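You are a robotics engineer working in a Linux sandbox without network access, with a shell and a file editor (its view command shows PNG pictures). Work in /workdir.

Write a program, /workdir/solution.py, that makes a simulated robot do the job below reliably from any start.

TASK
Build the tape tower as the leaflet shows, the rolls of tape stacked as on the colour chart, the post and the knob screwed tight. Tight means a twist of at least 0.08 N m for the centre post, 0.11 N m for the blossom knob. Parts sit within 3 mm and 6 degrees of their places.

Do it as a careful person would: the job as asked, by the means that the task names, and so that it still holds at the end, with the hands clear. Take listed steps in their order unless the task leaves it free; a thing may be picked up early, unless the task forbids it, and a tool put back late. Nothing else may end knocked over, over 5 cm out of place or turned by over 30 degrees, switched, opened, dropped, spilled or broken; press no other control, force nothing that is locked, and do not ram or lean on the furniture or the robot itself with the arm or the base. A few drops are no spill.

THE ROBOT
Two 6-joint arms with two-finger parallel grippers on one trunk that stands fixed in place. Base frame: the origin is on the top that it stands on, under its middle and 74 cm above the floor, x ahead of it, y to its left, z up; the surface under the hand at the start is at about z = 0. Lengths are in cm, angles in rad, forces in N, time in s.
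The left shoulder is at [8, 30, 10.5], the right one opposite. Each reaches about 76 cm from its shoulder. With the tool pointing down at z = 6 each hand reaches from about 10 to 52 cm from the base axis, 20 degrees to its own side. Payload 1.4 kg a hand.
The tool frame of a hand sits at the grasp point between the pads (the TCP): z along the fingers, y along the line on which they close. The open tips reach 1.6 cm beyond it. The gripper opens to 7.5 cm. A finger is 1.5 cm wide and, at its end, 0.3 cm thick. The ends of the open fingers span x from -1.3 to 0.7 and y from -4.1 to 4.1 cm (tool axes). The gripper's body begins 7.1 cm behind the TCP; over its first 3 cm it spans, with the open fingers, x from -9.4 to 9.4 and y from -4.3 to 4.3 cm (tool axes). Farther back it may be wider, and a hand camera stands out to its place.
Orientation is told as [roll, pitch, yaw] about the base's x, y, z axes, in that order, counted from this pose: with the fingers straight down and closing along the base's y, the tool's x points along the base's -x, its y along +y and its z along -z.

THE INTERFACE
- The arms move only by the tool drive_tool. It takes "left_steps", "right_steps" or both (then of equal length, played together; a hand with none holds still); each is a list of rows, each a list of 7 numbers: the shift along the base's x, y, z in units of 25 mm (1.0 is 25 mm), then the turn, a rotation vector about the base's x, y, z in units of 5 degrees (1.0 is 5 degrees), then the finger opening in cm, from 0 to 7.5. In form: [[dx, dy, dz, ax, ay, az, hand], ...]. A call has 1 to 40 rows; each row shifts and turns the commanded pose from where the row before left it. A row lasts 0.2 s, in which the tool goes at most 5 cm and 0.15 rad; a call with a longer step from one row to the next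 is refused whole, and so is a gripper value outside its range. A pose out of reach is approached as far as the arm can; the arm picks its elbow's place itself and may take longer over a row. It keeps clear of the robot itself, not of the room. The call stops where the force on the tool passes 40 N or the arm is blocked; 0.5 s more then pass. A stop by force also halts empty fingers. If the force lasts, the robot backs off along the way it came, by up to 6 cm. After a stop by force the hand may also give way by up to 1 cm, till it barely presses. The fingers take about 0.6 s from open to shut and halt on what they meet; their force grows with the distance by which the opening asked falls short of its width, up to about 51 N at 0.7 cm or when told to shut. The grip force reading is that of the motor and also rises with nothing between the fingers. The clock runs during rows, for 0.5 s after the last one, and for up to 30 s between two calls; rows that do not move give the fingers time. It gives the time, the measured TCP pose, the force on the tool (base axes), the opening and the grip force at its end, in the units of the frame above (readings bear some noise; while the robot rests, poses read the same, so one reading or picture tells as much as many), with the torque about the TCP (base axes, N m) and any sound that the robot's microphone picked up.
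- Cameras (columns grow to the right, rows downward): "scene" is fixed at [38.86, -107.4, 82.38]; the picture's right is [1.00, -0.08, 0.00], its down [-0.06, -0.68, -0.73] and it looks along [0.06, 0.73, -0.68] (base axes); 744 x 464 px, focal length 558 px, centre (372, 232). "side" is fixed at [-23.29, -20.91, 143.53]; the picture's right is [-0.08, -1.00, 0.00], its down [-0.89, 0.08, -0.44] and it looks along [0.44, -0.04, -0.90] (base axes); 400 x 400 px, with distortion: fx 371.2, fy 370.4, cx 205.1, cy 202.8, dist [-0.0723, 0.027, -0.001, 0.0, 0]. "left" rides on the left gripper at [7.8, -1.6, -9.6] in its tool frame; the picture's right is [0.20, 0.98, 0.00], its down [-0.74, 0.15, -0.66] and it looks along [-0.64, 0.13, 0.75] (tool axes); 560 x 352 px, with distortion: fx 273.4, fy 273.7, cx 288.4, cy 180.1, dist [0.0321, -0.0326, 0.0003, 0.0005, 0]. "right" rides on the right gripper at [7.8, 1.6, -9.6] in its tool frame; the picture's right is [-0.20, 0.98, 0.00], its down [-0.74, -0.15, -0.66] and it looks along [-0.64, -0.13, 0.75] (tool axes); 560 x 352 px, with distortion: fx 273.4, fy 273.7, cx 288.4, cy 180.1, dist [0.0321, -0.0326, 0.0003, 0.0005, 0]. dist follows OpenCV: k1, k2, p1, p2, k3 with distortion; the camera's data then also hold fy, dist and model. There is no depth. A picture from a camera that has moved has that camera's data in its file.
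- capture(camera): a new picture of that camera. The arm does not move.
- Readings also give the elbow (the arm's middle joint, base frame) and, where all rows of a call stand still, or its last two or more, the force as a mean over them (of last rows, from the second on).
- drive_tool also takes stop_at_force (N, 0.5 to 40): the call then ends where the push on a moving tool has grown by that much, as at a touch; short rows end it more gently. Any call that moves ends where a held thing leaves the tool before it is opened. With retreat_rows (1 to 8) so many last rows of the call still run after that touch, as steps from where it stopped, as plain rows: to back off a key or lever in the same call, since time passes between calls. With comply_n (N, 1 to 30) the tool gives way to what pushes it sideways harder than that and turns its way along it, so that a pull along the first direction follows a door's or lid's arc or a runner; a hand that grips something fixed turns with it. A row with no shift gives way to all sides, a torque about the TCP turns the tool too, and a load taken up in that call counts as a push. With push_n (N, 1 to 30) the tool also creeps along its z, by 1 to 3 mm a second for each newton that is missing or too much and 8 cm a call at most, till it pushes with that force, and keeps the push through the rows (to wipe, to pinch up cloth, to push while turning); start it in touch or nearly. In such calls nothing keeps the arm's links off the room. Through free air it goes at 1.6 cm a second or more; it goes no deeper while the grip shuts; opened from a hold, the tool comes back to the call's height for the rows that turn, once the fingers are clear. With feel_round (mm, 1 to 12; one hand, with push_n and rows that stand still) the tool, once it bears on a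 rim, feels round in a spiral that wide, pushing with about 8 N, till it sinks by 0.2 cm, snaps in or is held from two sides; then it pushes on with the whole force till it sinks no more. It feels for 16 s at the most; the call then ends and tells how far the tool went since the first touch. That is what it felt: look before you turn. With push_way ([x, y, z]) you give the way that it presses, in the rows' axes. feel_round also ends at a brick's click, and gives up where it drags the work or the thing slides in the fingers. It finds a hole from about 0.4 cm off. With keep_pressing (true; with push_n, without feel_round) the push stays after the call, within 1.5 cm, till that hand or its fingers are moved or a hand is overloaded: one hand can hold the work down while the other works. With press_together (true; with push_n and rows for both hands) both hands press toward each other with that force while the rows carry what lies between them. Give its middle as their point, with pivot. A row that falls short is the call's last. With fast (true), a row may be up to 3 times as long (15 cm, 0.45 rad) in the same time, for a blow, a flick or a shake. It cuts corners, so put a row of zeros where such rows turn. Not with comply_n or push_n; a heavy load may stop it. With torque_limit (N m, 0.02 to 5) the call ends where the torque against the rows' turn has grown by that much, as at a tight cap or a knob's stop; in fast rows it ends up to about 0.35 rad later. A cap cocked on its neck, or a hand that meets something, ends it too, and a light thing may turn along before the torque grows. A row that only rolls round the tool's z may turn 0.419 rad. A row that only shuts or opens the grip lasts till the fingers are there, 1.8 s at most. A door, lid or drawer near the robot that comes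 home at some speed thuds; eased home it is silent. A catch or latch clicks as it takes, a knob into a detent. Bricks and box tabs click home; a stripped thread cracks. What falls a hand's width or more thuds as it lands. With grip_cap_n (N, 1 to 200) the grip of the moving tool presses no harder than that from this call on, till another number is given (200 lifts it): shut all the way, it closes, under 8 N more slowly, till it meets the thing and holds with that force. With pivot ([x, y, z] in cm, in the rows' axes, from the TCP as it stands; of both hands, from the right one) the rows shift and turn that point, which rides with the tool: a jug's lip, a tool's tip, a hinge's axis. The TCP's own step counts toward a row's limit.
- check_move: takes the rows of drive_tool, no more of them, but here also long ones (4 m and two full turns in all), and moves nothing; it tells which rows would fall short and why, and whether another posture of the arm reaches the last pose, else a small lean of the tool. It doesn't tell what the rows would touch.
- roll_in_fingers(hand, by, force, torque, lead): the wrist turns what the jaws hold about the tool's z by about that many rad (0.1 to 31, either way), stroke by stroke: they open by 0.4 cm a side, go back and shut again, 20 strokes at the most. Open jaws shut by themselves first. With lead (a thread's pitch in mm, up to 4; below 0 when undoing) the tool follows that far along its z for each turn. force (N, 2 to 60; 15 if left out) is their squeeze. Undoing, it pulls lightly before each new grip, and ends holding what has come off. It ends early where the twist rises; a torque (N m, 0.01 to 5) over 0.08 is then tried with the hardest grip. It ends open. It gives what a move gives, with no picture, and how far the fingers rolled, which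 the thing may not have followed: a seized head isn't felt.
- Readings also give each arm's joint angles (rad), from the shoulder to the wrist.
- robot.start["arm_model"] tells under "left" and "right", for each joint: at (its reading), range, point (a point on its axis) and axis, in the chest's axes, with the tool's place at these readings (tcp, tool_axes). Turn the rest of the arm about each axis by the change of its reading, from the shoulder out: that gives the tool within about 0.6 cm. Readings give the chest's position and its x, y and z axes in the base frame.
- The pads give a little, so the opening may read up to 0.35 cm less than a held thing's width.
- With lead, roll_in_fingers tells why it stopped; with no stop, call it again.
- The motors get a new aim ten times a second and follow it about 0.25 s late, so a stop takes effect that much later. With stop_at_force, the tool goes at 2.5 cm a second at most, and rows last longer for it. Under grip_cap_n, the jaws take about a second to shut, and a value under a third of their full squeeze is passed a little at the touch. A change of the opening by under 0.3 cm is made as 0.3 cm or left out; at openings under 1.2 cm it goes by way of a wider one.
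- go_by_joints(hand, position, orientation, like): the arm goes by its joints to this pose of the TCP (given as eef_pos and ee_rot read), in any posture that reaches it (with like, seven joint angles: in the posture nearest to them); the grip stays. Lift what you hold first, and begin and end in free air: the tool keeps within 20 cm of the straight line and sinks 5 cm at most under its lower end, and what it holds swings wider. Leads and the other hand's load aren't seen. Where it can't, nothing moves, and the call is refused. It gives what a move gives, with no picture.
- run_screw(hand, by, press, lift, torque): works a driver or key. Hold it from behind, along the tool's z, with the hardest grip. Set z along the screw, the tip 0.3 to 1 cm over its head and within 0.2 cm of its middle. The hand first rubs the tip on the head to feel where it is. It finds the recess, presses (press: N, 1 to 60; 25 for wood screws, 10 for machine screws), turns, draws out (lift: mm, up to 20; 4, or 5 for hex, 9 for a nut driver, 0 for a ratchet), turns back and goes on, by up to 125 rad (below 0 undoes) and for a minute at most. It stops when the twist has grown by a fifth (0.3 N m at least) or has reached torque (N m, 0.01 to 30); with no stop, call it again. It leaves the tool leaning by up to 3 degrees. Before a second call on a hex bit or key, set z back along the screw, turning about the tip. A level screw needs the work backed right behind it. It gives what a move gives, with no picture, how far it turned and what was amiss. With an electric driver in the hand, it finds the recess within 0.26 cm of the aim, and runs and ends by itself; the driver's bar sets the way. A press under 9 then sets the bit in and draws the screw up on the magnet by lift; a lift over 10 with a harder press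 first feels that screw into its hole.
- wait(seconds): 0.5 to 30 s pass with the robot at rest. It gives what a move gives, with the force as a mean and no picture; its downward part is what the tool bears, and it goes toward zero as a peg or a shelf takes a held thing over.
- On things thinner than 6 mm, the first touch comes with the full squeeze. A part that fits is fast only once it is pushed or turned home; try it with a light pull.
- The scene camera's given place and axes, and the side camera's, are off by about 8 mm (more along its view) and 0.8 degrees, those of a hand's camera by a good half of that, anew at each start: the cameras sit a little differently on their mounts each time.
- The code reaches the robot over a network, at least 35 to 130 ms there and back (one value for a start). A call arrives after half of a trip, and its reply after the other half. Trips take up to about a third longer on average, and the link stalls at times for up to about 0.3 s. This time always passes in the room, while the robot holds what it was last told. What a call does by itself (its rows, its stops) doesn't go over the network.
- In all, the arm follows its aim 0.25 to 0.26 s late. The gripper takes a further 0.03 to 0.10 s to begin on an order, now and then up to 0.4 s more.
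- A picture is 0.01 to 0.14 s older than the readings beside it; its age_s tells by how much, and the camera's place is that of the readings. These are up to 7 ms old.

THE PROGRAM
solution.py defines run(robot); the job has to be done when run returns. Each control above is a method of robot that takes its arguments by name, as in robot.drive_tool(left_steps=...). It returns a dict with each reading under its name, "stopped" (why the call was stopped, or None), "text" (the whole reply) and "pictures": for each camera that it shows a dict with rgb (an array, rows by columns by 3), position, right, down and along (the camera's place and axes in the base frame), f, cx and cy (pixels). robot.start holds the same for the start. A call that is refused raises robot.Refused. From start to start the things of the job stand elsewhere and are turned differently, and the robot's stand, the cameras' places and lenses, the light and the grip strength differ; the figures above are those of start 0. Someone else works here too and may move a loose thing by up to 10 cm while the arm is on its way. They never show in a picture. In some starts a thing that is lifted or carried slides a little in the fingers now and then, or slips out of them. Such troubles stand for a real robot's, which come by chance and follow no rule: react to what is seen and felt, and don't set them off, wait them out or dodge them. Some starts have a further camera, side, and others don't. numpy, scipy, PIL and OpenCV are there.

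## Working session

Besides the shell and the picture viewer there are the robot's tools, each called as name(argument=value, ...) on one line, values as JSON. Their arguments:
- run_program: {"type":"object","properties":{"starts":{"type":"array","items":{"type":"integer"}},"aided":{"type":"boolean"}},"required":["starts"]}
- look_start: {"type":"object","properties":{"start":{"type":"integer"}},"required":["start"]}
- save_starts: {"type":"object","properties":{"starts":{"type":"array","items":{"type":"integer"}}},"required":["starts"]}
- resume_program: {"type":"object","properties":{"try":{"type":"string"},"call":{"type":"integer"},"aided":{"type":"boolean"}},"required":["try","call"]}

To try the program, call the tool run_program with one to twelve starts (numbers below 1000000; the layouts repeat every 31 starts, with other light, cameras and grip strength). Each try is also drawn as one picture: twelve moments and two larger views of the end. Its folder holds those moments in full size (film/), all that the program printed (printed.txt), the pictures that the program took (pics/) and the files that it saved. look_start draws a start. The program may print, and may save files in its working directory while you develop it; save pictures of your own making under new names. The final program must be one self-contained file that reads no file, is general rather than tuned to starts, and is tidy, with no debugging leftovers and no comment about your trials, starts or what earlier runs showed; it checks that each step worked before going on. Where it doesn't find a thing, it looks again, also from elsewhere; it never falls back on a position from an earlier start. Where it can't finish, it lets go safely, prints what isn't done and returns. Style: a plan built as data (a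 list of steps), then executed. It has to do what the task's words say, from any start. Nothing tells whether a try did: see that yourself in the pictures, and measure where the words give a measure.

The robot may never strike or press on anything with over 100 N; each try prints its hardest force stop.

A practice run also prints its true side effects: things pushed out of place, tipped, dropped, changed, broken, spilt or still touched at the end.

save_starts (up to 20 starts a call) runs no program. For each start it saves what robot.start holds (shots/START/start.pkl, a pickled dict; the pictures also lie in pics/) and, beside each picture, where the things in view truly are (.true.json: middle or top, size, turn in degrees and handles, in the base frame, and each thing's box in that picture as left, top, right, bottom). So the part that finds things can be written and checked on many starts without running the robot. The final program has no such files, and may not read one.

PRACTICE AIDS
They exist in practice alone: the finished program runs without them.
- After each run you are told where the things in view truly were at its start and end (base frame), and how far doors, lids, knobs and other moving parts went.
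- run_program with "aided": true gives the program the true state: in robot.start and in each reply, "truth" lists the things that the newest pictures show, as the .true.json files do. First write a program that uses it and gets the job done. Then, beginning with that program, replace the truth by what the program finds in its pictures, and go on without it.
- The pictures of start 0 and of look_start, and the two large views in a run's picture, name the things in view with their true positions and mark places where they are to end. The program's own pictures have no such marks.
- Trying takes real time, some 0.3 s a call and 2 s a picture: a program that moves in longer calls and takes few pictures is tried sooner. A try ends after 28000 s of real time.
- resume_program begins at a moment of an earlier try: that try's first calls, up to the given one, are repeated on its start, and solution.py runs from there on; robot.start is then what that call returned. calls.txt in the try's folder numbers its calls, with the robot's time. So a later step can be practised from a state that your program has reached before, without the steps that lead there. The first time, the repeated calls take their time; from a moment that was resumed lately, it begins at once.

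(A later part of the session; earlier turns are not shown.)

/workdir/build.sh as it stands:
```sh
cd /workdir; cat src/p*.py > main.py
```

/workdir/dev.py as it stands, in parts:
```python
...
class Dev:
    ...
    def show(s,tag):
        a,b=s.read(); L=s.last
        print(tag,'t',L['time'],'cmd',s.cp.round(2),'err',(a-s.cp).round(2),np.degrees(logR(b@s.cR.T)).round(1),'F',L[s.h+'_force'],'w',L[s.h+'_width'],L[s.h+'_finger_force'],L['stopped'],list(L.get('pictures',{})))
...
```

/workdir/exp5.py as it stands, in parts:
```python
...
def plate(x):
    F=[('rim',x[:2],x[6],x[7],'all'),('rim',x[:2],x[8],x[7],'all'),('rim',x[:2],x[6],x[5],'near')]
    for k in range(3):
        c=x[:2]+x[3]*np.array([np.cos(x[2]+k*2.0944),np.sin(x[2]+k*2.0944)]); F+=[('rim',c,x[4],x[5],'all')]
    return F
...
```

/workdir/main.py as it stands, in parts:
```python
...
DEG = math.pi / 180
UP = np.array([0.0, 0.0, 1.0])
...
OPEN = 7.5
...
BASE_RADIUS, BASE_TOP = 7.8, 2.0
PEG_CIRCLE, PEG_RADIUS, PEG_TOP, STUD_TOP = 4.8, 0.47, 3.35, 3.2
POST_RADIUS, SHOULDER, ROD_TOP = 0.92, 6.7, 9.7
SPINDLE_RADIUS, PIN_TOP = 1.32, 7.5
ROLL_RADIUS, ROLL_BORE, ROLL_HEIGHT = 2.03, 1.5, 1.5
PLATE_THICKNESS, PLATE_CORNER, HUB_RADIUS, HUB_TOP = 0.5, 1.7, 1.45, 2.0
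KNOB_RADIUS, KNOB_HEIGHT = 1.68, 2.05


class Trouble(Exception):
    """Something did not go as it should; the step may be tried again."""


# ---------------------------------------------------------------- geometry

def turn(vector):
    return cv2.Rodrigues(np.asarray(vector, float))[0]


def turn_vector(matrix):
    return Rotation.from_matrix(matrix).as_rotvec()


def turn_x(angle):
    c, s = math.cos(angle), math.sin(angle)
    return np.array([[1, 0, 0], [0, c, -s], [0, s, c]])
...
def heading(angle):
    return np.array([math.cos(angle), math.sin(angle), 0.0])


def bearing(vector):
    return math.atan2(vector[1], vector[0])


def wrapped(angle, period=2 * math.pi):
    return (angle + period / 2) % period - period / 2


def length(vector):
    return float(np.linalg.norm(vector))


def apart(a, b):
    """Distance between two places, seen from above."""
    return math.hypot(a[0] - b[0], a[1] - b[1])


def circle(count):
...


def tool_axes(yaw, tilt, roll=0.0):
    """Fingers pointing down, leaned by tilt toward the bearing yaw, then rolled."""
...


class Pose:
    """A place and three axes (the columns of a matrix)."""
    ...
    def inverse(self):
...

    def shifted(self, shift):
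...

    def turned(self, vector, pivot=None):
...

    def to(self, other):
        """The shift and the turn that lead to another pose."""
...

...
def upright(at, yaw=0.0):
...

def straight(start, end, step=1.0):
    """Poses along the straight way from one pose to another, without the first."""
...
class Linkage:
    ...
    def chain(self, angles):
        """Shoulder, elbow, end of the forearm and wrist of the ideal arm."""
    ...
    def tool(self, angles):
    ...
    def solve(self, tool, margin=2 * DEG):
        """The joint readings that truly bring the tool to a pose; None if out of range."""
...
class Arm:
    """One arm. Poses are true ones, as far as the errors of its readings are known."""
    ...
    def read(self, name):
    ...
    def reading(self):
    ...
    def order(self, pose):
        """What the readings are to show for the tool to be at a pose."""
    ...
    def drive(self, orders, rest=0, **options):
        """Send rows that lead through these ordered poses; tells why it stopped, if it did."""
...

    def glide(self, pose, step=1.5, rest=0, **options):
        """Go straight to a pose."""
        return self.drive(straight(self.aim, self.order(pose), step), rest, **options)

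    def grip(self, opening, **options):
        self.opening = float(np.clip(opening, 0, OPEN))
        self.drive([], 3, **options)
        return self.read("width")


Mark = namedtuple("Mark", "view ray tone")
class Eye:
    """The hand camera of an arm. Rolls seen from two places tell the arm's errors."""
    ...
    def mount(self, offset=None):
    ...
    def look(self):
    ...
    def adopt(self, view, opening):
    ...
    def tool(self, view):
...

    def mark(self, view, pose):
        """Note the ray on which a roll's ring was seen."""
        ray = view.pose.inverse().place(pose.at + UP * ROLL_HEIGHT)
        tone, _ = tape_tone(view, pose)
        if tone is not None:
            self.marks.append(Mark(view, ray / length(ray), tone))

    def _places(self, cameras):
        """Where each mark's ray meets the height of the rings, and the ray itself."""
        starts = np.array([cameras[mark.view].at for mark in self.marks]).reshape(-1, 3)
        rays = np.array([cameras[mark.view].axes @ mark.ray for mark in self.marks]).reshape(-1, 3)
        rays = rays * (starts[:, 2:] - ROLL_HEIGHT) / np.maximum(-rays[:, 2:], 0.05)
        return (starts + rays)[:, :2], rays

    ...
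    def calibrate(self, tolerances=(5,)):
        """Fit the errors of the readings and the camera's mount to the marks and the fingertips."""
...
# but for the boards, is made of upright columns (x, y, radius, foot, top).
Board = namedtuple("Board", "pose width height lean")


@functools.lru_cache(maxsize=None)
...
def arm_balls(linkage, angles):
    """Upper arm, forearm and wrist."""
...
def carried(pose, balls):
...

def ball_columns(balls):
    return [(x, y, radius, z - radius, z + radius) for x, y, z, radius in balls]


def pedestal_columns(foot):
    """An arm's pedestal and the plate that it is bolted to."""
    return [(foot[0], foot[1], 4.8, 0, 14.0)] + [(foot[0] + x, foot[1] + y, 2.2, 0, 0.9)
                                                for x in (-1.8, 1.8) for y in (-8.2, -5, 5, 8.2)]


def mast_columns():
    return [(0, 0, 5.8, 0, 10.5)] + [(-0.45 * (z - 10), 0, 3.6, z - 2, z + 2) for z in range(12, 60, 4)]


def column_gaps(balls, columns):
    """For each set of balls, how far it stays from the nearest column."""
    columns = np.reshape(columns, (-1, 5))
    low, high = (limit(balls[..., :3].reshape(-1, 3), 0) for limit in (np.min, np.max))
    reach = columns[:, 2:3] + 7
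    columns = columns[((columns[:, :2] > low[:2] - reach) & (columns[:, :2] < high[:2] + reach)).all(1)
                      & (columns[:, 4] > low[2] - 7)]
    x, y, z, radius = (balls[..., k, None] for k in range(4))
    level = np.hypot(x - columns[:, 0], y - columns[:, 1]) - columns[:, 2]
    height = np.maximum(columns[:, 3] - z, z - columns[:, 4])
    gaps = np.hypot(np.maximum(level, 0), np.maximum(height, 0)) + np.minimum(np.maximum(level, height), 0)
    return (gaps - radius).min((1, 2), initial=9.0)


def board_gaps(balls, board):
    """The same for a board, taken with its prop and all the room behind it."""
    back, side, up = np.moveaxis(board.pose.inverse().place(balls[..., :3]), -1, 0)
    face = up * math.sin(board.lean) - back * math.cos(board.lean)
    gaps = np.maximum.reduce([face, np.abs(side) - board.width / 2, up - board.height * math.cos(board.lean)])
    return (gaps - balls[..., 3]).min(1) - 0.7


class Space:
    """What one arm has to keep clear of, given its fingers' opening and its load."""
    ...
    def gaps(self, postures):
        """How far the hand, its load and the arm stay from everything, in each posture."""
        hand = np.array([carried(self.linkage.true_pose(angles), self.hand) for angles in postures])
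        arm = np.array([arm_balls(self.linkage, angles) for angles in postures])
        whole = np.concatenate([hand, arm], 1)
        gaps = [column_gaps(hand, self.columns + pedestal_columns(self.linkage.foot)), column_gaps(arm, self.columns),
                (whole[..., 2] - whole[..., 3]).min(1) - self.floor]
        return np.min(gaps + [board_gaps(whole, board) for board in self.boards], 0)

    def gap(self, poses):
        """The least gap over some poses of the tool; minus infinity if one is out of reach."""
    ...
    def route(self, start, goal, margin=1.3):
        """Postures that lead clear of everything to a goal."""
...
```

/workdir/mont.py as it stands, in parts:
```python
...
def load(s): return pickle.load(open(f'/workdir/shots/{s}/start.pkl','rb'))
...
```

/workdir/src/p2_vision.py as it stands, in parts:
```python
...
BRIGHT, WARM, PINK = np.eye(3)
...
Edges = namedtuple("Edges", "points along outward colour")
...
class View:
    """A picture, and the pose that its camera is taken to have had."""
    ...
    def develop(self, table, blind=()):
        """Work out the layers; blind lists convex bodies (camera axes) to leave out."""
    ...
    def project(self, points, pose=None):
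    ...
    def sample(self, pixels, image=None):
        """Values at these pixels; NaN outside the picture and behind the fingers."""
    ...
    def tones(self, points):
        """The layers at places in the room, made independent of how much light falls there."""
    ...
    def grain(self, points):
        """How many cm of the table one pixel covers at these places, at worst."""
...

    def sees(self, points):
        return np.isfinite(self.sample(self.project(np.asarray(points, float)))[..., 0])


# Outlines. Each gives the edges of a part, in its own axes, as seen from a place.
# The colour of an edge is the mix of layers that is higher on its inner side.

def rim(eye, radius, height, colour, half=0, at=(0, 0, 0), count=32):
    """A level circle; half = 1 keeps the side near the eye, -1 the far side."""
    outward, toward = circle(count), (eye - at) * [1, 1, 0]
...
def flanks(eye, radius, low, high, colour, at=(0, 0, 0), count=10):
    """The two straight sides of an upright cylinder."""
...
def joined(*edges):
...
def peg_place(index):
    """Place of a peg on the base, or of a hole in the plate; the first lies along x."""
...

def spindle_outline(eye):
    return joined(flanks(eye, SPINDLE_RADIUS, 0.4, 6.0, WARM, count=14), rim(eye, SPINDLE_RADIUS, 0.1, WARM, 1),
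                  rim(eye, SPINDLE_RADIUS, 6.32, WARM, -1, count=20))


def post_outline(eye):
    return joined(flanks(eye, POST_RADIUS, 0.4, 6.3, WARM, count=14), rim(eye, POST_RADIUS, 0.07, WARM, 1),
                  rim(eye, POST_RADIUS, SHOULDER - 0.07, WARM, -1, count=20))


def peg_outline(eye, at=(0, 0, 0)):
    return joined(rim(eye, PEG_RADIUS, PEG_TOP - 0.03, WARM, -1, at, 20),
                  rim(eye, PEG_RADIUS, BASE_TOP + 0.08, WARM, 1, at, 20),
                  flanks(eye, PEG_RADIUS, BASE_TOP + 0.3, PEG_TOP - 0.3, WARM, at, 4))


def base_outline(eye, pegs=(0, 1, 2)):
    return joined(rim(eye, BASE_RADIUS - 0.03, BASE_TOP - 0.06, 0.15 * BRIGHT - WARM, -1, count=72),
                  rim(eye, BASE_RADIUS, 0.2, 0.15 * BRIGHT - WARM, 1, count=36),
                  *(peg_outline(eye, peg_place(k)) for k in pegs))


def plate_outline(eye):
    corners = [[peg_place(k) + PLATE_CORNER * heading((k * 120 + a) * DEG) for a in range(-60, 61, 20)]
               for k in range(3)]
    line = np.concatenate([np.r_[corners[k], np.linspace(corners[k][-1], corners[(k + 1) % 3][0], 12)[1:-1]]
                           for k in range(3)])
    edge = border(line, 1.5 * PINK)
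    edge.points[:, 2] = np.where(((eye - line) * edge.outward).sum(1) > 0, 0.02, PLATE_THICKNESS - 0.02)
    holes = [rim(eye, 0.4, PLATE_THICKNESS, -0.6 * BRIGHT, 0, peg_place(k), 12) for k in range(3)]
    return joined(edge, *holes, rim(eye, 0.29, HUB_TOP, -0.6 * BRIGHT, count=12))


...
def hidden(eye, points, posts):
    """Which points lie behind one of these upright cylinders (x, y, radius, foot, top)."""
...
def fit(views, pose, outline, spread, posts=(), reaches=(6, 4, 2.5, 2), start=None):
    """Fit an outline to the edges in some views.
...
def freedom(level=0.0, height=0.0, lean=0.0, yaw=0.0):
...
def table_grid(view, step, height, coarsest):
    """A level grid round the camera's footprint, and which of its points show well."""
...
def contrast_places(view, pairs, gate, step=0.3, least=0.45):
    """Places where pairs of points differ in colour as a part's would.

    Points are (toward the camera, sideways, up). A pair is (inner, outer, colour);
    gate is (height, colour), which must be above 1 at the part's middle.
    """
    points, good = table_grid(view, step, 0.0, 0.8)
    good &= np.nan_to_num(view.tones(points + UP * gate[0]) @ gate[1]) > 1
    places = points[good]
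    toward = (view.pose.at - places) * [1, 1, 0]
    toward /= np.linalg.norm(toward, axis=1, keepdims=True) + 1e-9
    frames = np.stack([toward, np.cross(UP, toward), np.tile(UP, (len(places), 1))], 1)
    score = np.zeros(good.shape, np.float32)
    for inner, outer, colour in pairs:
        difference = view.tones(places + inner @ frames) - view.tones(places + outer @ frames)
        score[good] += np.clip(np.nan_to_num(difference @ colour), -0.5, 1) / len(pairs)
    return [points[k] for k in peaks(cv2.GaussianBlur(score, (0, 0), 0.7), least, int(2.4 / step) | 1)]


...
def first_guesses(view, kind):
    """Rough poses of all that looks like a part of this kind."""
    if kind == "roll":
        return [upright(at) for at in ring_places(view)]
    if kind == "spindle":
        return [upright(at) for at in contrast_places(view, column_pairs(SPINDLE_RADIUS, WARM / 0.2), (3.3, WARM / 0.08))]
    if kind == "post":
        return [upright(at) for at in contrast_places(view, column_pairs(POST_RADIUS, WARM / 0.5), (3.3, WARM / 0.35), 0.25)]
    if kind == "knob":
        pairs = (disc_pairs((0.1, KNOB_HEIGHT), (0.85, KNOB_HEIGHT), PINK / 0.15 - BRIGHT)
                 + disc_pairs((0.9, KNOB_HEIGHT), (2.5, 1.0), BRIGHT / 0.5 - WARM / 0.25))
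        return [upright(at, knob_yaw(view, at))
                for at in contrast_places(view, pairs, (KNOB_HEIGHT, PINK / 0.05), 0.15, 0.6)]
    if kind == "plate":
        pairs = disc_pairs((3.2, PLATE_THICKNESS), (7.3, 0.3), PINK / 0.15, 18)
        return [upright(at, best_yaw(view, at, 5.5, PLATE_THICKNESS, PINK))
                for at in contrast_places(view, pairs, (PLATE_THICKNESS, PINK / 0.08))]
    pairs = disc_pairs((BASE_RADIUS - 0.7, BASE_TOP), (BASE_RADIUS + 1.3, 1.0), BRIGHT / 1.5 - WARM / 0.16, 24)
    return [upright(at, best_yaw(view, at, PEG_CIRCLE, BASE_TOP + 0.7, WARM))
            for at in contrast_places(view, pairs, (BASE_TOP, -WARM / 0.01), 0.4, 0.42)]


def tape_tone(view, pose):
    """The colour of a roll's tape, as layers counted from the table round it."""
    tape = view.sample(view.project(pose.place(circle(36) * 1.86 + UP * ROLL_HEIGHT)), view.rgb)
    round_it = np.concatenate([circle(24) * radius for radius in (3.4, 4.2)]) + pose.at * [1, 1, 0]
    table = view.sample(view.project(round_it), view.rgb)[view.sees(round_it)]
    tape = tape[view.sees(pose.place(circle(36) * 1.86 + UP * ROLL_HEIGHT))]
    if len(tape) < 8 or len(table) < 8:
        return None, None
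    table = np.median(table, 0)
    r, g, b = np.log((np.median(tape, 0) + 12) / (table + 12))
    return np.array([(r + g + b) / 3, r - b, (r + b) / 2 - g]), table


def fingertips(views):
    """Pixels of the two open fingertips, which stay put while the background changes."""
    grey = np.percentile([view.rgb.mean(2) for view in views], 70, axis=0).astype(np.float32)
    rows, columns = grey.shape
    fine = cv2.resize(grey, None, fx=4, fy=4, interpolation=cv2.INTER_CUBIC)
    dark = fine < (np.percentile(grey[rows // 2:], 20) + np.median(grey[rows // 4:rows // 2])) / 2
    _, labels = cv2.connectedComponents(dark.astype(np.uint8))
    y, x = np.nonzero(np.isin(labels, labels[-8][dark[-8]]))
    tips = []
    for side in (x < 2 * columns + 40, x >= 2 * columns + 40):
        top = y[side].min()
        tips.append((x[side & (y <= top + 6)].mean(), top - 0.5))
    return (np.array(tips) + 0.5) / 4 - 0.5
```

```bash
cd /workdir && python3 - <<'E'
s=open('src/p1_base.py').read()
s=s.replace('''KNOB_RADIUS, KNOB_HEIGHT = 1.68, 2.05

''','''KNOB_RADIUS, KNOB_HEIGHT = 1.68, 2.05

# The colour chart: the stacks from the bottom up, in the order of the leaflet.
# Each names its peg; the pegs count anticlockwise, seen from above.
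CHART = {
    "back left": (0, ("red", "orange", "yellow", "white")),
    "back right": (2, ("blue", "teal", "green", "grey")),
    "front": (1, ("black", "brown", "purple", "pink")),
}

# How each tape looks beside the table: brightness, warmth and pinkness.
TAPES = {
    "red": (-0.48, 0.68, 0.44), "orange": (-0.26, 0.92, -0.07), "yellow": (-0.06, 0.78, -0.37),
    "white": (0.31, -0.20, 0.02), "blue": (-0.41, -1.05, 0.15), "teal": (-0.27, -0.88, -0.35),
    "green": (-0.44, -0.27, -0.56), "grey": (-0.12, -0.20, 0.03), "black": (-0.85, -0.14, 0.02),
    "brown": (-0.52, 0.34, 0.06), "purple": (-0.27, -0.44, 0.55), "pink": (0.08, 0.00, 0.32),
}

''')
open('src/p1_base.py','w').write(s)

s=open('src/p2_vision.py').read()
s=s.replace('''    def sees(self, points):
        return np.isfinite(self.sample(self.project(np.asarray(points, float)))[..., 0])
''','''    def sees(self, points):
        return np.isfinite(self.sample(self.project(np.asarray(points, float)))[..., 0])

    def bare(self, points):
        """The share of these places that has the table's colour."""
        bright, warm, pink = self.tones(points).T
        alike = (np.abs(warm) < 0.12) & (np.abs(pink) < 0.04) & (bright > -0.8)
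        return alike.sum() / max(np.isfinite(bright).sum(), len(points) / 3)
''')
a=s.index('def spindle_outline'); b=s.index('def peg_outline')
s=s[:a]+'''def spindle_outline(eye):
    return joined(flanks(eye, SPINDLE_RADIUS, 0.4, 6.0, WARM, count=14), rim(eye, SPINDLE_RADIUS, 0.1, WARM, 1),
                  rim(eye, 1.05, SHOULDER, WARM, -1, count=20))


def post_outline(eye):
    return joined(flanks(eye, POST_RADIUS, 0.4, 6.3, WARM, count=14), rim(eye, POST_RADIUS, 0.07, WARM, 1),
                  rim(eye, POST_RADIUS, SHOULDER - 0.07, WARM, -1, count=20))


'''+s[b:]
a=s.index('def base_outline'); b=s.index('def plate_outline')
s=s[:a]+'''def disc_outline(eye):
    return joined(rim(eye, BASE_RADIUS - 0.03, BASE_TOP - 0.06, 0.15 * BRIGHT - WARM, -1, count=72),
                  rim(eye, BASE_RADIUS, 0.2, 0.15 * BRIGHT - WARM, 1, count=36))


def base_outline(eye):
    return joined(disc_outline(eye), *(peg_outline(eye, peg_place(k)) for k in range(3)))


'''+s[b:]
s=s.replace('''    points, good = table_grid(view, step, 0.0, 0.8)
    good &= np.nan_to_num(view.tones(points + UP * gate[0]) @ gate[1]) > 1
''','''    points, good = table_grid(view, step, 0.0, 0.6)
    if gate:
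        good &= np.nan_to_num(view.tones(points + UP * gate[0]) @ gate[1]) > 1
''').replace("    gate is (height, colour), which must be above 1 at the part's middle.","    gate, if given, is (height, colour), which must be above 1 at the part's middle.")
s=s.replace("for at in contrast_places(view, pairs, (BASE_TOP, -WARM / 0.01), 0.4, 0.42)]","for at in contrast_places(view, pairs, None, 0.6, 0.35)]")
a=s.index('def tape_tone'); b=s.index('def fingertips')
s=s[:a]+'''def tape_tone(view, pose):
    """The colour of a roll's tape, as layers counted from the table round it."""
    top = pose.place(circle(36) * 1.86 + UP * ROLL_HEIGHT)
    round_it = np.concatenate([circle(24) * radius for radius in (3.4, 4.2)]) + pose.at * [1, 1, 0]
    tape, table = (view.sample(view.project(points), view.rgb)[view.sees(points)] for points in (top, round_it))
    if len(tape) < 8 or len(table) < 8:
        return None
    r, g, b = np.log((np.median(tape, 0) + 12) / (np.median(table, 0) + 12))
    return np.array([(r + g + b) / 3, r - b, (r + b) / 2 - g])


def tape_mismatch(tone, colour):
    """How unlike a tape this tone is; blur and the camera may make it paler or deeper."""
    tone, tape = tone * [1, 1, 1.5], np.array(TAPES[colour]) * [1, 1, 1.5]
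    return length(tone - tape * np.clip(tone @ tape / (tape @ tape), 0.6, 1.25))


# What is known of each kind of part. columns are upright cylinders (x, y, radius, foot, top)
# that make up its shape; at its skin points it shows a warmth and a pinkness within limits;
# after a turn by period it looks the same.
Kind = namedtuple("Kind", "count radius columns outline period skin warmth pinkness")
SHAFT = np.linspace(0.8, 5.8, 12)[:, None] * UP
KINDS = {
    "base": Kind(1, BASE_RADIUS, [(0, 0, BASE_RADIUS, 0, BASE_TOP), (0, 0, 0.3, 0, STUD_TOP)]
                 + [(*peg_place(k)[:2], PEG_RADIUS, 0, PEG_TOP) for k in range(3)],
                 base_outline, 120 * DEG, circle(24) * 7.3 + UP * BASE_TOP, (-0.4, -0.07), (-0.03, 0.09)),
    "plate": Kind(1, 6.0, [(0, 0, 4.1, 0, PLATE_THICKNESS), (0, 0, HUB_RADIUS, 0, HUB_TOP)]
                  + [(*peg_place(k)[:2] * out, 4.1 - 2.4 * out, 0, PLATE_THICKNESS) for k in range(3) for out in (0.6, 1)],
                  plate_outline, 120 * DEG, circle(18) * 2.7 + UP * PLATE_THICKNESS, (-0.25, 0.25), (0.09, 0.35)),
    "post": Kind(1, POST_RADIUS, [(0, 0, POST_RADIUS, 0, SHOULDER), (0, 0, 0.3, SHOULDER, ROD_TOP)],
                 post_outline, None, SHAFT, (0.52, 1.1), (-0.22, -0.03)),
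    "spindle": Kind(3, SPINDLE_RADIUS, [(0, 0, SPINDLE_RADIUS, 0, SHOULDER), (0, 0, 0.35, SHOULDER, PIN_TOP)],
                    spindle_outline, None, SHAFT, (0.12, 0.6), (-0.11, 0.02)),
    "knob": Kind(1, KNOB_RADIUS, [(0, 0, KNOB_RADIUS, 0, KNOB_HEIGHT)],
                 knob_outline, 72 * DEG, circle(12) * 0.8 + UP * KNOB_HEIGHT, (-0.35, -0.04), (-0.02, 0.12)),
    "roll": Kind(12, ROLL_RADIUS, [(0, 0, ROLL_RADIUS, 0, ROLL_HEIGHT)],
                 ring_outline, None, circle(24) * 1.8 + UP * ROLL_HEIGHT, (-2, 2), (-2, 2)),
}
Sighting = namedtuple("Sighting", "pose weight tone")


def outline_of(kind, tone=None):
    return KINDS[kind].outline if tone is None else functools.partial(roll_outline, tone=tone)


def sighting(view, kind, guess, posts=()):
    """A part fitted near a guess; None unless it looks like one that lies on the table."""
    looks, tone = KINDS[kind], None
    if view.bare(guess.at + np.concatenate([circle(24) * (looks.radius + out) for out in (1.4, 2.2)])) < 0.25:
        return None
    reach = float(np.clip(0.9 / view.grain(guess.at), 6, 12))
    found = fit([view], guess, looks.outline, freedom(1, yaw=0.3 if looks.period else 0), posts, (reach, 5, 2.5, 2))
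    if kind == "roll":
        tone = tape_tone(view, found.pose)
        if tone is None:
            return None
        found = fit([view], found.pose, outline_of(kind, tone), freedom(0.5), posts, (2.5, 2))
    skin = view.tones(found.pose.place(looks.skin))
    skin = skin[np.isfinite(skin[:, 0])]
    if found.share < (0.42 if kind == "base" else 0.5) or found.count < 20 or len(skin) < 4:
        return None
    _, warmth, pinkness = np.median(skin, 0)
    if not (looks.warmth[0] < warmth < looks.warmth[1] and looks.pinkness[0] < pinkness < looks.pinkness[1]):
        return None
    return Sighting(found.pose, found.count * found.share / view.grain(found.pose.at) ** 2, tone)


# The leaflet and the chart lean back behind the parts. Each is known by marks:
# places on it and next to it, with weights for paper, print, warmth and pinkness.
Board = namedtuple("Board", "pose width height lean marks")


def on_board(lean, side, up):
    return np.array([up * math.sin(lean), side, up * math.cos(lean)])


def leaflet_board():
    lean, marks = 30 * DEG, []
    for side in np.linspace(-20.3, 20.3, 9):
        marks += [(on_board(lean, side, 0.8), (1, 0, 0, 0)), (np.array([-1.6, side, 0]), (-1, 0, 0, 0))]
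        marks += [(on_board(lean, side, up), (0, 1, 0, 0)) for up in (5, 12)]
    for sense, up in itertools.product((-1, 1), (1.5, 4, 7)):
        marks += [(on_board(lean, sense * side, up), (sign, sign, 0, 0)) for side, sign in ((20.3, 0.7), (22.4, -0.7))]
    return Board(None, 42.0, 30.0, lean, marks)


def chart_board():
    lean, marks = 20 * DEG, []
    for peg, colours in CHART.values():
        for up, colour in zip((5.3, 8.4, 11.5), colours):
            hue = np.array(TAPES[colour][1:])
            weights = (-1, 0, *(hue / length(hue) / 0.6 * (length(hue) > 0.3)))
            marks += [(on_board(lean, 7.4 * (1 - peg) + across, up + along), weights)
                      for across, along in ((-2.7, -0.9), (2.7, -0.9), (0, 1.1))]
    marks += [(on_board(lean, side, up), (1, 0, 0, 0)) for side in (-11.4, 11.4) for up in (2.3, 5.3, 8.4)]
    marks += [(on_board(lean, side, up), (sign, 0, 0, 0))
              for side in (-8, -3.7, 3.7, 8) for up, sign in ((0.6, -1), (1.8, 1), (3.1, 1))]
    return Board(None, 24.0, 19.3, lean, marks)


def paper_layers(view):
    """Where a picture shows paper, and printed paper; then its warmth and pinkness."""
    level = np.maximum(view.layers[..., 0], 0) + 0.1
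    warm, pink = view.layers[..., 1] / level, view.layers[..., 2] / level
    paper = np.clip((-warm - 0.02) / 0.06, 0, 1) * (level > 0.7) * (np.abs(pink) < 0.08) * (warm > -0.35)
    square = np.ones((5, 5), np.uint8)
    ink = cv2.morphologyEx(np.nan_to_num(np.log(level)), cv2.MORPH_BLACKHAT, square) > 0.12
    ink &= cv2.dilate(np.isnan(level).astype(np.uint8), square) == 0
    printed = np.clip(cv2.GaussianBlur(np.float32(ink), (0, 0), 9) / 0.04, 0, 1)
    return np.stack([paper, printed * paper, warm, pink], 2).astype(np.float32)


def find_board(views, board, frame):
    """The board with its pose, sought behind the origin of a frame; None if it doesn't show."""
    points, weights = map(np.array, zip(*board.marks))
    images = [paper_layers(view) for view in views]
    poses = np.array(list(itertools.product(np.arange(12, 40, 1.5), np.arange(-54, 55, 2.5), np.arange(-32, 33, 8) * DEG)))
    changes = np.array(list(itertools.product((-1, 0, 1), (-1.5, 0, 1.5), (-4 * DEG, 0, 4 * DEG))))
    for step in (1.0, 0.7, 0.4, 0.2, 0.0):
        cos, sin = np.cos(poses[:, 2:]), np.sin(poses[:, 2:])
        places = frame.place(np.stack([poses[:, :1] + cos * points[:, 0] - sin * points[:, 1],
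                                       poses[:, 1:2] + sin * points[:, 0] + cos * points[:, 1],
                                       0 * cos + points[:, 2]], -1))
        values = np.array([np.clip((view.sample(view.project(places), image) * weights).sum(-1), -1, 1)
                           for view, image in zip(views, images)])
        scores = (np.nansum(values, 0) / (np.isfinite(values).sum(0) + 0.5)).mean(1)
        best = poses[np.argsort(-scores)[:12]]
        poses = (best[:, None] + step * changes).reshape(-1, 3)
    back, left, yaw = best[0]
    return board._replace(pose=frame @ upright([back, left, 0], yaw)) if scores.max() > 0.22 else None


'''+s[b:]
open('src/p2_vision.py','w').write(s)

s=open('src/p4_room.py').read()
s=s.replace('''Board = namedtuple("Board", "pose width height lean")

''','')
s=s.replace('''def board_gaps(balls, board):
    """The same for a board, taken with its prop and all the room behind it."""
    back, side, up = np.moveaxis(board.pose.inverse().place(balls[..., :3]), -1, 0)
    face = up * math.sin(board.lean) - back * math.cos(board.lean)
    gaps = np.maximum.reduce([face, np.abs(side) - board.width / 2, up - board.height * math.cos(board.lean)])
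    return (gaps - balls[..., 3]).min(1) - 0.7
''','''def board_distances(points, board):
    """How far points are from a board, taken with its stand and all the room behind it."""
    back, side, up = np.moveaxis(board.pose.inverse().place(points), -1, 0)
    face = up * math.sin(board.lean) - back * math.cos(board.lean)
    return np.maximum.reduce([face, np.abs(side) - board.width / 2, up - board.height * math.cos(board.lean)])
''')
s=s.replace("return np.min(gaps + [board_gaps(whole, board) for board in self.boards], 0)","""gaps += [(board_distances(whole[..., :3], board) - whole[..., 3]).min(1) - 0.7 for board in self.boards]
        return np.min(gaps, 0)""")
s=s.replace('''def ball_columns(balls):
    return [(x, y, radius, z - radius, z + radius) for x, y, z, radius in balls]
''','''def ball_columns(balls):
    return [(x, y, radius, z - radius, z + radius) for x, y, z, radius in balls]


def arm_columns(eye):
    """An arm that stands still, with its hand and its pedestal."""
    arm = eye.arm
    hand = [(-1, y, z, 2.4 - 0.15 * z) for y in (-4, 4) for z in (0, -4)]
    hand += [(-4.4, 0, -9, 6.0), (-4.4, 0, -14, 4.2), (3, 0, -10.5, 2.2), (*eye.given.at, 2.8)]
    balls = np.r_[carried(arm.pose, np.array(hand)), arm_balls(arm.linkage, arm.angles)]
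    return ball_columns(balls) + pedestal_columns(arm.linkage.foot)


def part_columns(kind, pose):
    """The columns of a part; one that doesn't stand upright is a row of short ones."""
    columns = []
    for x, y, radius, foot, top in KINDS[kind].columns:
        if pose.lean < 15 * DEG:
            at = pose.place([x, y, foot])
            columns.append((at[0], at[1], radius, at[2], at[2] + top - foot))
        else:
            middles = pose.place([(x, y, z) for z in np.linspace(foot, top, math.ceil((top - foot) / radius) + 1)])
            columns += ball_columns([(*middle, radius) for middle in middles])
    return columns


def part_balls(kind, pose):
    """Points round a part, for when it is a hand's load."""
    rings = [circle(12) * radius + (x, y, z) for x, y, radius, foot, top in KINDS[kind].columns
             for z in np.linspace(foot, top, math.ceil((top - foot) / 1.5) + 1)]
    return np.pad(pose.place(np.concatenate(rings)), ((0, 0), (0, 1)))
''')
open('src/p4_room.py','w').write(s)

s=open('src/p3_arm.py').read()
a=s.index('    def mark(self, view, pose):'); b=s.index('    def _places')
s=s[:a]+'''    def mark(self, view, seen):
        """Note the ray on which a roll's ring was seen."""
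        ray = view.pose.inverse().place(seen.pose.at + UP * ROLL_HEIGHT)
        self.marks.append(Mark(view, ray / length(ray), seen.tone))

    def adjust(self):
        """Learn from the first pictures the table's colour and the errors of the readings."""
        self.table = np.median([view.rgb[:130:3, ::3] for view in self.views], (0, 1, 2))
        self.tips = fingertips(self.views)
        self.calibrate()
        for tolerances in ((40, 15, 5), (15, 5)):
            self.marks = []
            for view in self.views:
                self.develop(view)
                for seen in filter(None, (sighting(view, "roll", guess) for guess in first_guesses(view, "roll"))):
                    self.mark(view, seen)
            self.calibrate(tolerances)
        self.marks = []

'''+s[b:]
a=s.index('    def glide(self'); b=s.index('    def grip(self')
s=s[:a]+'''    def follow(self, orders, **options):
        """Move through free air, and make sure of having got there."""
        if length(self.aim.at - self.reading.at) > 1.2:
            self.aim = self.reading
        stopped = self.drive(orders(self.aim), **options)
        shift, spin = self.reading.to(self.aim)
        if stopped or length(shift) > 2.5 or length(spin) > 6 * DEG:
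            self.aim = self.reading
            raise Trouble(stopped or "the arm fell short")

    def travel(self, postures):
        self.follow(lambda aim: [self.linkage.tool(angles) for angles in postures])

    def glide(self, pose, step=2.0):
        """Go straight to a pose."""
        self.follow(lambda aim: straight(aim, self.order(pose), step))

    def nudge(self, pose, step=1.2):
        """Move by what the readings lack of a pose. This takes up the joints' friction and sag."""
        shift, spin = self.reading.to(self.order(pose))
        stopped = self.drive(straight(self.aim, self.aim.turned(spin).shifted(shift), step))
        if stopped:
            raise Trouble(stopped)

    def settle(self, pose, tolerance=0.15):
        """Nudge till the tool is at a pose; tells how far it still is."""
        for _ in range(4):
            self.nudge(pose)
            if length(self.pose.at - pose.at) < tolerance:
                break
        return length(self.pose.at - pose.at)

'''+s[b:]
open('src/p3_arm.py','w').write(s)
E
cat > src/p5_bench.py <<'E'


# ------------------------------------------------------ what lies on the table

@dataclass(eq=False)
class Part:
    """A loose part, with the sum of what the pictures have told of it."""
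    kind: str
    pose: Pose
    tone: np.ndarray = None
    weight: float = 0.0
    doubts: int = 0

    @property
    def columns(self):
        return part_columns(self.kind, self.pose)

    def add(self, seen):
        if apart(seen.pose.at, self.pose.at) > 1.2:
            self.weight = 0.0
        share = seen.weight / (seen.weight + self.weight)
        shift, period = seen.pose.at - self.pose.at, KINDS[self.kind].period
        spin = wrapped(seen.pose.yaw - self.pose.yaw, period) if period else 0.0
        self.pose = self.pose.turned(UP * spin * share).shifted(shift * share)
        if seen.tone is not None:
            self.tone = self.tone + (seen.tone - self.tone) * share
        self.weight, self.doubts = self.weight + seen.weight, 0


# A place in the tower: the kind of part that goes there, its peg (None for the
# middle), the height of the part's foot at home, and a roll's colour.
Seat = namedtuple("Seat", "kind peg height colour", defaults=(None,))


class Tower:
    """The base and what has been built on it. Its x axis points to the back left peg."""

    def __init__(self, pose):
        self.pose = upright(pose.at, wrapped(pose.yaw - 60 * DEG, 120 * DEG) + 60 * DEG)
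        self.filled = []

    @staticmethod
    def local(seat):
        return Pose((0 if seat.peg is None else peg_place(seat.peg)) + UP * seat.height)

    def place(self, seat):
        return self.pose @ self.local(seat)

    def columns(self, without=None):
        return part_columns("base", self.pose) + [column for seat in self.filled if seat != without
                                                  for column in part_columns(seat.kind, self.place(seat))]

    def outline(self, eye):
        """The edges that the tower shows of its base, bare pegs, post, spindles and plate."""
        pieces = [(None, disc_outline(eye))]
        pieces += [(None, peg_outline(eye, peg_place(k))) for k in range(3) if all(s.peg != k for s in self.filled)]
        for seat in self.filled:
            if seat.kind in ("post", "spindle", "plate"):
                at = self.local(seat).at
                edges = KINDS[seat.kind].outline(eye - at)
                pieces.append((seat, edges._replace(points=edges.points + at)))
        shown = []
        for own, edges in pieces:
            others = [column for seat in self.filled if seat != own for column in part_columns(seat.kind, self.local(seat))]
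            keep = ~hidden(eye, edges.points, others)
            shown.append(Edges(*(values[keep] for values in edges)))
        return joined(*shown)

    def track(self, view, posts):
        """Fit the tower anew to a picture, wherever in it it has got to; tells whether it shows."""
        for guess in itertools.chain([self.pose], self._elsewhere(view)):
            found = fit([view], guess, self.outline, freedom(0.5, 0.2, 0.004, 0.06), posts, (10, 6, 4, 2.5, 2))
            if found.share > 0.3 and found.count > 30:
                self.pose = upright(found.pose.at, found.pose.yaw)
                return True
        return False

    def _elsewhere(self, view):
        for guess in first_guesses(view, "base")[:3]:
            if apart(guess.at, self.pose.at) < 14:
                for spin in (0, -12, 12, -24, 24):
                    yield upright(guess.at, self.pose.yaw + spin * DEG)


class Bench:
    """All that is known of the table, and how well each patch of it has been seen."""

    def __init__(self, eye, fixed):
        self.eye, self.fixed = eye, fixed
        self.parts, self.boards, self.tower = [], [], None
        self.stands = []
        foot = eye.arm.linkage.foot
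        cells = np.array([(x, y, 0.0) for x in range(-12, 90, 3) for y in range(-108, 110, 3)])
        reach = np.linalg.norm(cells - foot, axis=1)
        self.cells = cells[(reach > 7) & (reach < 80)]
        self.grains = np.full(len(self.cells), 0.6)

    def columns(self, without=None):
        loose = [column for part in self.parts if part is not without for column in part.columns]
        return self.fixed + self.stands + loose + (self.tower.columns(without) if self.tower else [])

    def space(self, without=None, **options):
        return Space(self.eye, self.columns(without), self.boards, **options)

    def screens(self):
        """Columns that block the view of the table: the robot and the tower as a whole."""
        screens = self.fixed + pedestal_columns(self.eye.arm.linkage.foot)[:1]
        if self.tower:
            top = max(column[4] for column in self.tower.columns())
            screens.append((*self.tower.pose.at[:2], 7.2, 0, top if self.tower.filled else BASE_TOP))
        return screens

    def in_sight(self, eye, points):
        """Which points have nothing big between them and a camera."""
        clear = ~hidden(eye, points, self.screens())
        rays = points + (eye - points) * np.linspace(0, 0.8, 12)[:, None, None]
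        for board in self.boards:
            clear &= (board_distances(rays, board) > 0).all(0)
        return clear

    def find_boards(self):
        """Place the leaflet and the chart; the wall is just behind the leaflet."""
        frame = self.tower.pose.turned(-60 * DEG * UP)
        leaflet, chart = (find_board(self.eye.views, board, frame) for board in (leaflet_board(), chart_board()))
        self.boards = [board for board in (leaflet, chart) if board]
        if leaflet:
            self.boards.append(Board(leaflet.pose @ Pose([17, 0, 0]), 400.0, 200.0, 0.0, None))
        if chart:
            self.stands = [(*chart.pose.place([-0.6, side, 0])[:2], 1.9, 0, 1.4) for side in np.linspace(-7, 7, 8)]
        return bool(leaflet and chart)

    def find_base(self, views):
        """Set up the tower where these pictures show the base best."""
        found = [seen for view in views for guess in first_guesses(view, "base")[:2]
                 for seen in [sighting(view, "base", guess)] if seen]
        if found:
            best = max(found, key=lambda seen: seen.weight).pose
            self.tower = Tower(fit(views, best, base_outline, freedom(0.5, yaw=0.2)).pose)
        return bool(found)

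    def loose(self, kind):
        return [part for part in self.parts if part.kind == kind]

    def wanted(self, kind):
        """How many parts of a kind are not yet in the tower."""
        return KINDS[kind].count - sum(seat.kind == kind for seat in self.tower.filled)

    def update(self, view, marking=False):
        """Take in all that a picture shows of the loose parts."""
        for kind in ("plate", "post", "spindle", "knob", "roll"):
            if self.wanted(kind) or self.loose(kind):
                for seen in self._update_kind(view, kind):
                    if marking and kind == "roll":
                        self.eye.mark(view, seen)
        patch = self.cells + (circle(4) * 2 + UP)[:, None]
        shown = view.sees(patch).all(0) & self.in_sight(view.pose.at, self.cells + UP)
        self.grains[shown] = np.minimum(self.grains, view.grain(self.cells))[shown]

    def _update_kind(self, view, kind):
        radius, found, confirmed = KINDS[kind].radius, [], set()
        known = [part for part in self.loose(kind) if part.pose.lean < 15 * DEG]
        guesses = [part.pose for part in known] + first_guesses(view, kind)
        places = np.reshape([guess.at for guess in guesses], (-1, 3)) + UP
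        for guess in itertools.compress(guesses, self.in_sight(view.pose.at, places)):
            if any(apart(guess.at, seen.pose.at) < radius + 1 for seen in found):
                continue
            posts = [c for part in self.parts if apart(part.pose.at, guess.at) > radius + 1 for c in part.columns]
            seen = sighting(view, kind, guess, posts + self.screens())
            if seen and all(apart(seen.pose.at, other.pose.at) > radius + 1 for other in found):
                found.append(seen)
                part = next((p for p in known if apart(p.pose.at, seen.pose.at) < radius + 1), None)
                if part is None:
                    part = Part(kind, seen.pose, seen.tone)
                    self.parts.append(part)
                part.add(seen)
                confirmed.add(part)
        for part in known:
            if part not in confirmed and self._plain_to_see(view, part):
                part.doubts += 2 if view.bare(part.pose.place(KINDS[kind].skin)) > 0.8 else 1
                if part.doubts >= 2 and 1500 * part.doubts / view.grain(part.pose.at) ** 2 > part.weight:
                    self.forget(part)
        return found

    def _plain_to_see(self, view, part):
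        points = part_balls(part.kind, part.pose)[:, :3]
        others = [column for other in self.parts if other is not part for column in other.columns]
        shown = view.sees(points) & self.in_sight(view.pose.at, points + UP * 0.1) & ~hidden(view.pose.at, points, others)
        return shown.mean() > 0.9 and view.grain(part.pose.at) < 0.2

    def forget(self, part):
        """A part is no longer where it was: the table round there has to be seen again."""
        if part in self.parts:
            self.parts.remove(part)
        self.unsee(part.pose.at, 14)

    def unsee(self, at, radius):
        self.grains[np.linalg.norm(self.cells - at * [1, 1, 0], axis=1) < radius] = 0.6

    def rolls(self):
        """The loose rolls by their colours, shared out so that all fit best."""
        colours = [colour for colour in TAPES if all(seat.colour != colour for seat in self.tower.filled)]
        rolls = self.loose("roll")
        costs = np.reshape([tape_mismatch(roll.tone, colour) for roll in rolls for colour in colours],
                           (len(rolls), len(colours)))
        pairs = zip(*linear_sum_assignment(np.minimum(costs, 0.4) ** 2))
        return {colours[c]: rolls[r] for r, c in pairs if costs[r, c] < 0.3}

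    def part_for(self, seat):
        """The loose part that is to go to a seat; None if none is known."""
        if seat.kind == "roll":
            return self.rolls().get(seat.colour)
        return max(self.loose(seat.kind), key=lambda part: part.weight, default=None)

    def complete(self):
        return (len(self.rolls()) >= self.wanted("roll")
                and all(len(self.loose(kind)) >= self.wanted(kind) for kind in ("plate", "post", "spindle", "knob")))

    def unseen(self, near, spread):
        """For each patch of the table, how much a missing part is to be expected there."""
        free = column_gaps(np.pad(self.cells + UP, ((0, 0), (0, 1)))[:, None], self.screens()) > 1.5
        for board in self.boards:
            free &= board_distances(self.cells, board) > 1.5
        distances = np.linalg.norm(self.cells - near * [1, 1, 0], axis=1)
        return free * np.exp(-(distances / spread) ** 2) * np.clip((self.grains - 0.12) / 0.25, 0.01, 1) ** 2
E
cat > src/p6_look.py <<'E'


# ------------------------------------------------------------ looking round

class Scout:
    """Takes the hand camera round the table."""

    # Swing toward the mast, reach, height, tilt and turn of the hand, for the first look round.
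    TOUR = [(70, 19, 15, 0, 60), (65, 20, 17, 5, 0), (35, 24, 14, 0, 105), (32, 22, 17, 5, 0),
            (10, 25, 20, 15, 0), (0, 26, 14, 15, 55), (-10, 26, 14, 15, -55), (-32, 22, 17, 5, 0),
            (-35, 24, 14, 0, -105), (-65, 22, 17, 5, 0), (-70, 22, 15, 0, -55)]
    ABOVE_ALL = ROD_TOP + 0.6

    def __init__(self, robot, side):
        self.arm = Arm(robot, side)
        self.eye = Eye(self.arm)
        idle = Eye(Arm(robot, "left" if side == "right" else "right"))
        self.bench = Bench(self.eye, mast_columns() + arm_columns(idle))
        self.foot = self.arm.linkage.foot

    def go(self, pose, space):
        goal = self.arm.linkage.solve(pose, margin=0.0)
        if goal is None:
            raise Trouble("out of reach")
        self.arm.travel(space.route(self.arm.angles, goal))

    def tour(self):
        """Look round from near the arm's foot; tells whether this arm has the base in its reach."""
        self.eye.adopt(View(self.arm.robot.start["pictures"][self.arm.side]), OPEN)
        start = self.arm.pose
        self.arm.glide(Pose([*start.at[:2], max(start.at[2], 15)], tool_axes(bearing(start.at - self.foot), 8 * DEG)))
        inward = -np.sign(self.foot[1]) * DEG
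        space = self.bench.space(floor=self.ABOVE_ALL)
        for swing, reach, height, tilt, spin in self.TOUR[::1 if self.arm.angles[0] / inward > -20 else -1]:
            pose = Pose(self.foot + reach * heading(swing * inward) + UP * height,
                        tool_axes((swing + spin) * inward, tilt * DEG))
            if space.gap([pose]) > 1.3:
                self.go(pose, space)
                self.eye.look()
        self.eye.adjust()
        return self.bench.find_base(self.eye.views) and apart(self.bench.tower.pose.at, self.foot) < 46

    def survey(self):
        """Place the boards and the parts, and look further till nothing is missing."""
        self.bench.find_boards()
        for view in self.eye.views:
            self.bench.update(view, marking=True)
        for _ in range(10):
            if self.bench.complete():
                break
            self.peer(self.bench.unseen(self.bench.tower.pose.at, 40), marking=True)
        self.eye.calibrate()
        self.bench.find_base(self.eye.views)
        self.bench.find_boards()

    def outlooks(self):
        """Poses of the tool from which to look at the table."""
        for swing, reach, height, tilt, spin in itertools.product(
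                range(-105, 106, 15), (16, 24, 32, 40, 48, 55), (13.5, 18), (0, 15, 30), (0, -50, 50, -105, 105)):
            pose = Pose(self.foot + reach * heading(swing * DEG) + UP * height, tool_axes((swing + spin) * DEG, tilt * DEG))
            angles = self.arm.linkage.solve(pose, margin=4 * DEG)
            if angles is not None:
                yield pose, angles

    def peer(self, interest, marking=False):
        """Look from where the patches of most interest show best."""
        bench, lens, now = self.bench, self.eye.views[0], self.arm.angles
        chosen = np.argsort(-interest)[:250]
        cells, interest = bench.cells[chosen] + UP, interest[chosen]
        scored = []
        for pose, angles in self.outlooks():
            camera = pose @ self.eye.mount()
            rays = cells - camera.at
            grains = (rays ** 2).sum(1) / -rays[:, 2] / lens.focal[0]
            pixels = lens.project(cells, camera)
            shown = np.isfinite(lens.sample(pixels + [[[-14, -14]], [[14, -14]], [[-14, 14]], [[14, 14]]])[..., 0]).all(0)
            gains = interest * shown * np.clip((0.36 - grains) / 0.2, 0, 1) / (1 + 0.1 * length(angles - now))
            scored.append((gains, pose, camera))
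        scored = sorted(scored, key=lambda entry: -entry[0].sum())[:120]
        scored.sort(key=lambda entry: -entry[0] @ bench.in_sight(entry[2].at, cells))
        space = bench.space(floor=self.ABOVE_ALL)
        gains, pose, _ = next((entry for entry in scored if space.gap([entry[1]]) > 2), (None, None, None))
        if pose is None:
            bench.grains[chosen[:60]] = 0.12
            return None
        self.go(pose, bench.space())
        view = self.eye.look()
        bench.update(view, marking)
        bench.grains[chosen[gains > 0]] = np.minimum(bench.grains[chosen[gains > 0]], 0.25)
        return view


def working_sides(start):
    """Both arms' names, first that of the arm on whose side the scene camera shows the rolls."""
    view = View(start["pictures"]["scene"])
    middle = np.array([(x, y, 0.0) for x in range(10, 50, 2) for y in range(-45, 45, 2)])
    view.develop(np.nanmedian(view.sample(view.project(middle), view.rgb), 0))
    rolls = filter(None, (sighting(view, "roll", guess) for guess in first_guesses(view, "roll")))
    return ("left", "right") if sum(seen.pose.at[1] for seen in rolls) > 0 else ("right", "left")
E
sh build.sh; cat > t12.py <<'E'
from main import *
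from mont import load
import main
for s in range(40):
    start=load(s); view = View(start["pictures"]["scene"])
    middle = np.array([(x, y, 0.0) for x in range(10, 50, 2) for y in range(-45, 45, 2)])
    view.develop(np.nanmedian(view.sample(view.project(middle), view.rgb), 0))
    y=[r.pose.at[1] for r in filter(None, (sighting(view, "roll", guess) for guess in first_guesses(view, "roll")))]
    print(s,len(y),round(np.mean(y)),end=' | ')
E
python3 t12.py
```

```text
0 11 -21 | 1 9 -33 | 2 13 -21 | 3 12 27 | 4 11 24 | 5 11 27 | 6 11 17 | 7 13 14 | 8 12 18 | 9 10 27 | 10 13 -22 | 11 9 -26 | 12 10 -27 | 13 12 -28 | 14 14 -18 | 15 10 -37 | 16 12 -20 | 17 9 43 | 18 11 31 | 19 12 -36 | 20 13 -20 | 21 9 18 | 22 11 -20 | 23 11 13 | 24 10 16 | 25 13 -19 | 26 10 21 | 27 12 27 | 28 6 -20 | 29 14 -18 | 30 10 -21 | 31 11 -18 | 32 12 -24 | 33 12 -30 | 34 13 23 | 35 12 24 | 36 11 26 | 37 11 12 | 38 10 12 | 39 8 16 | 
```

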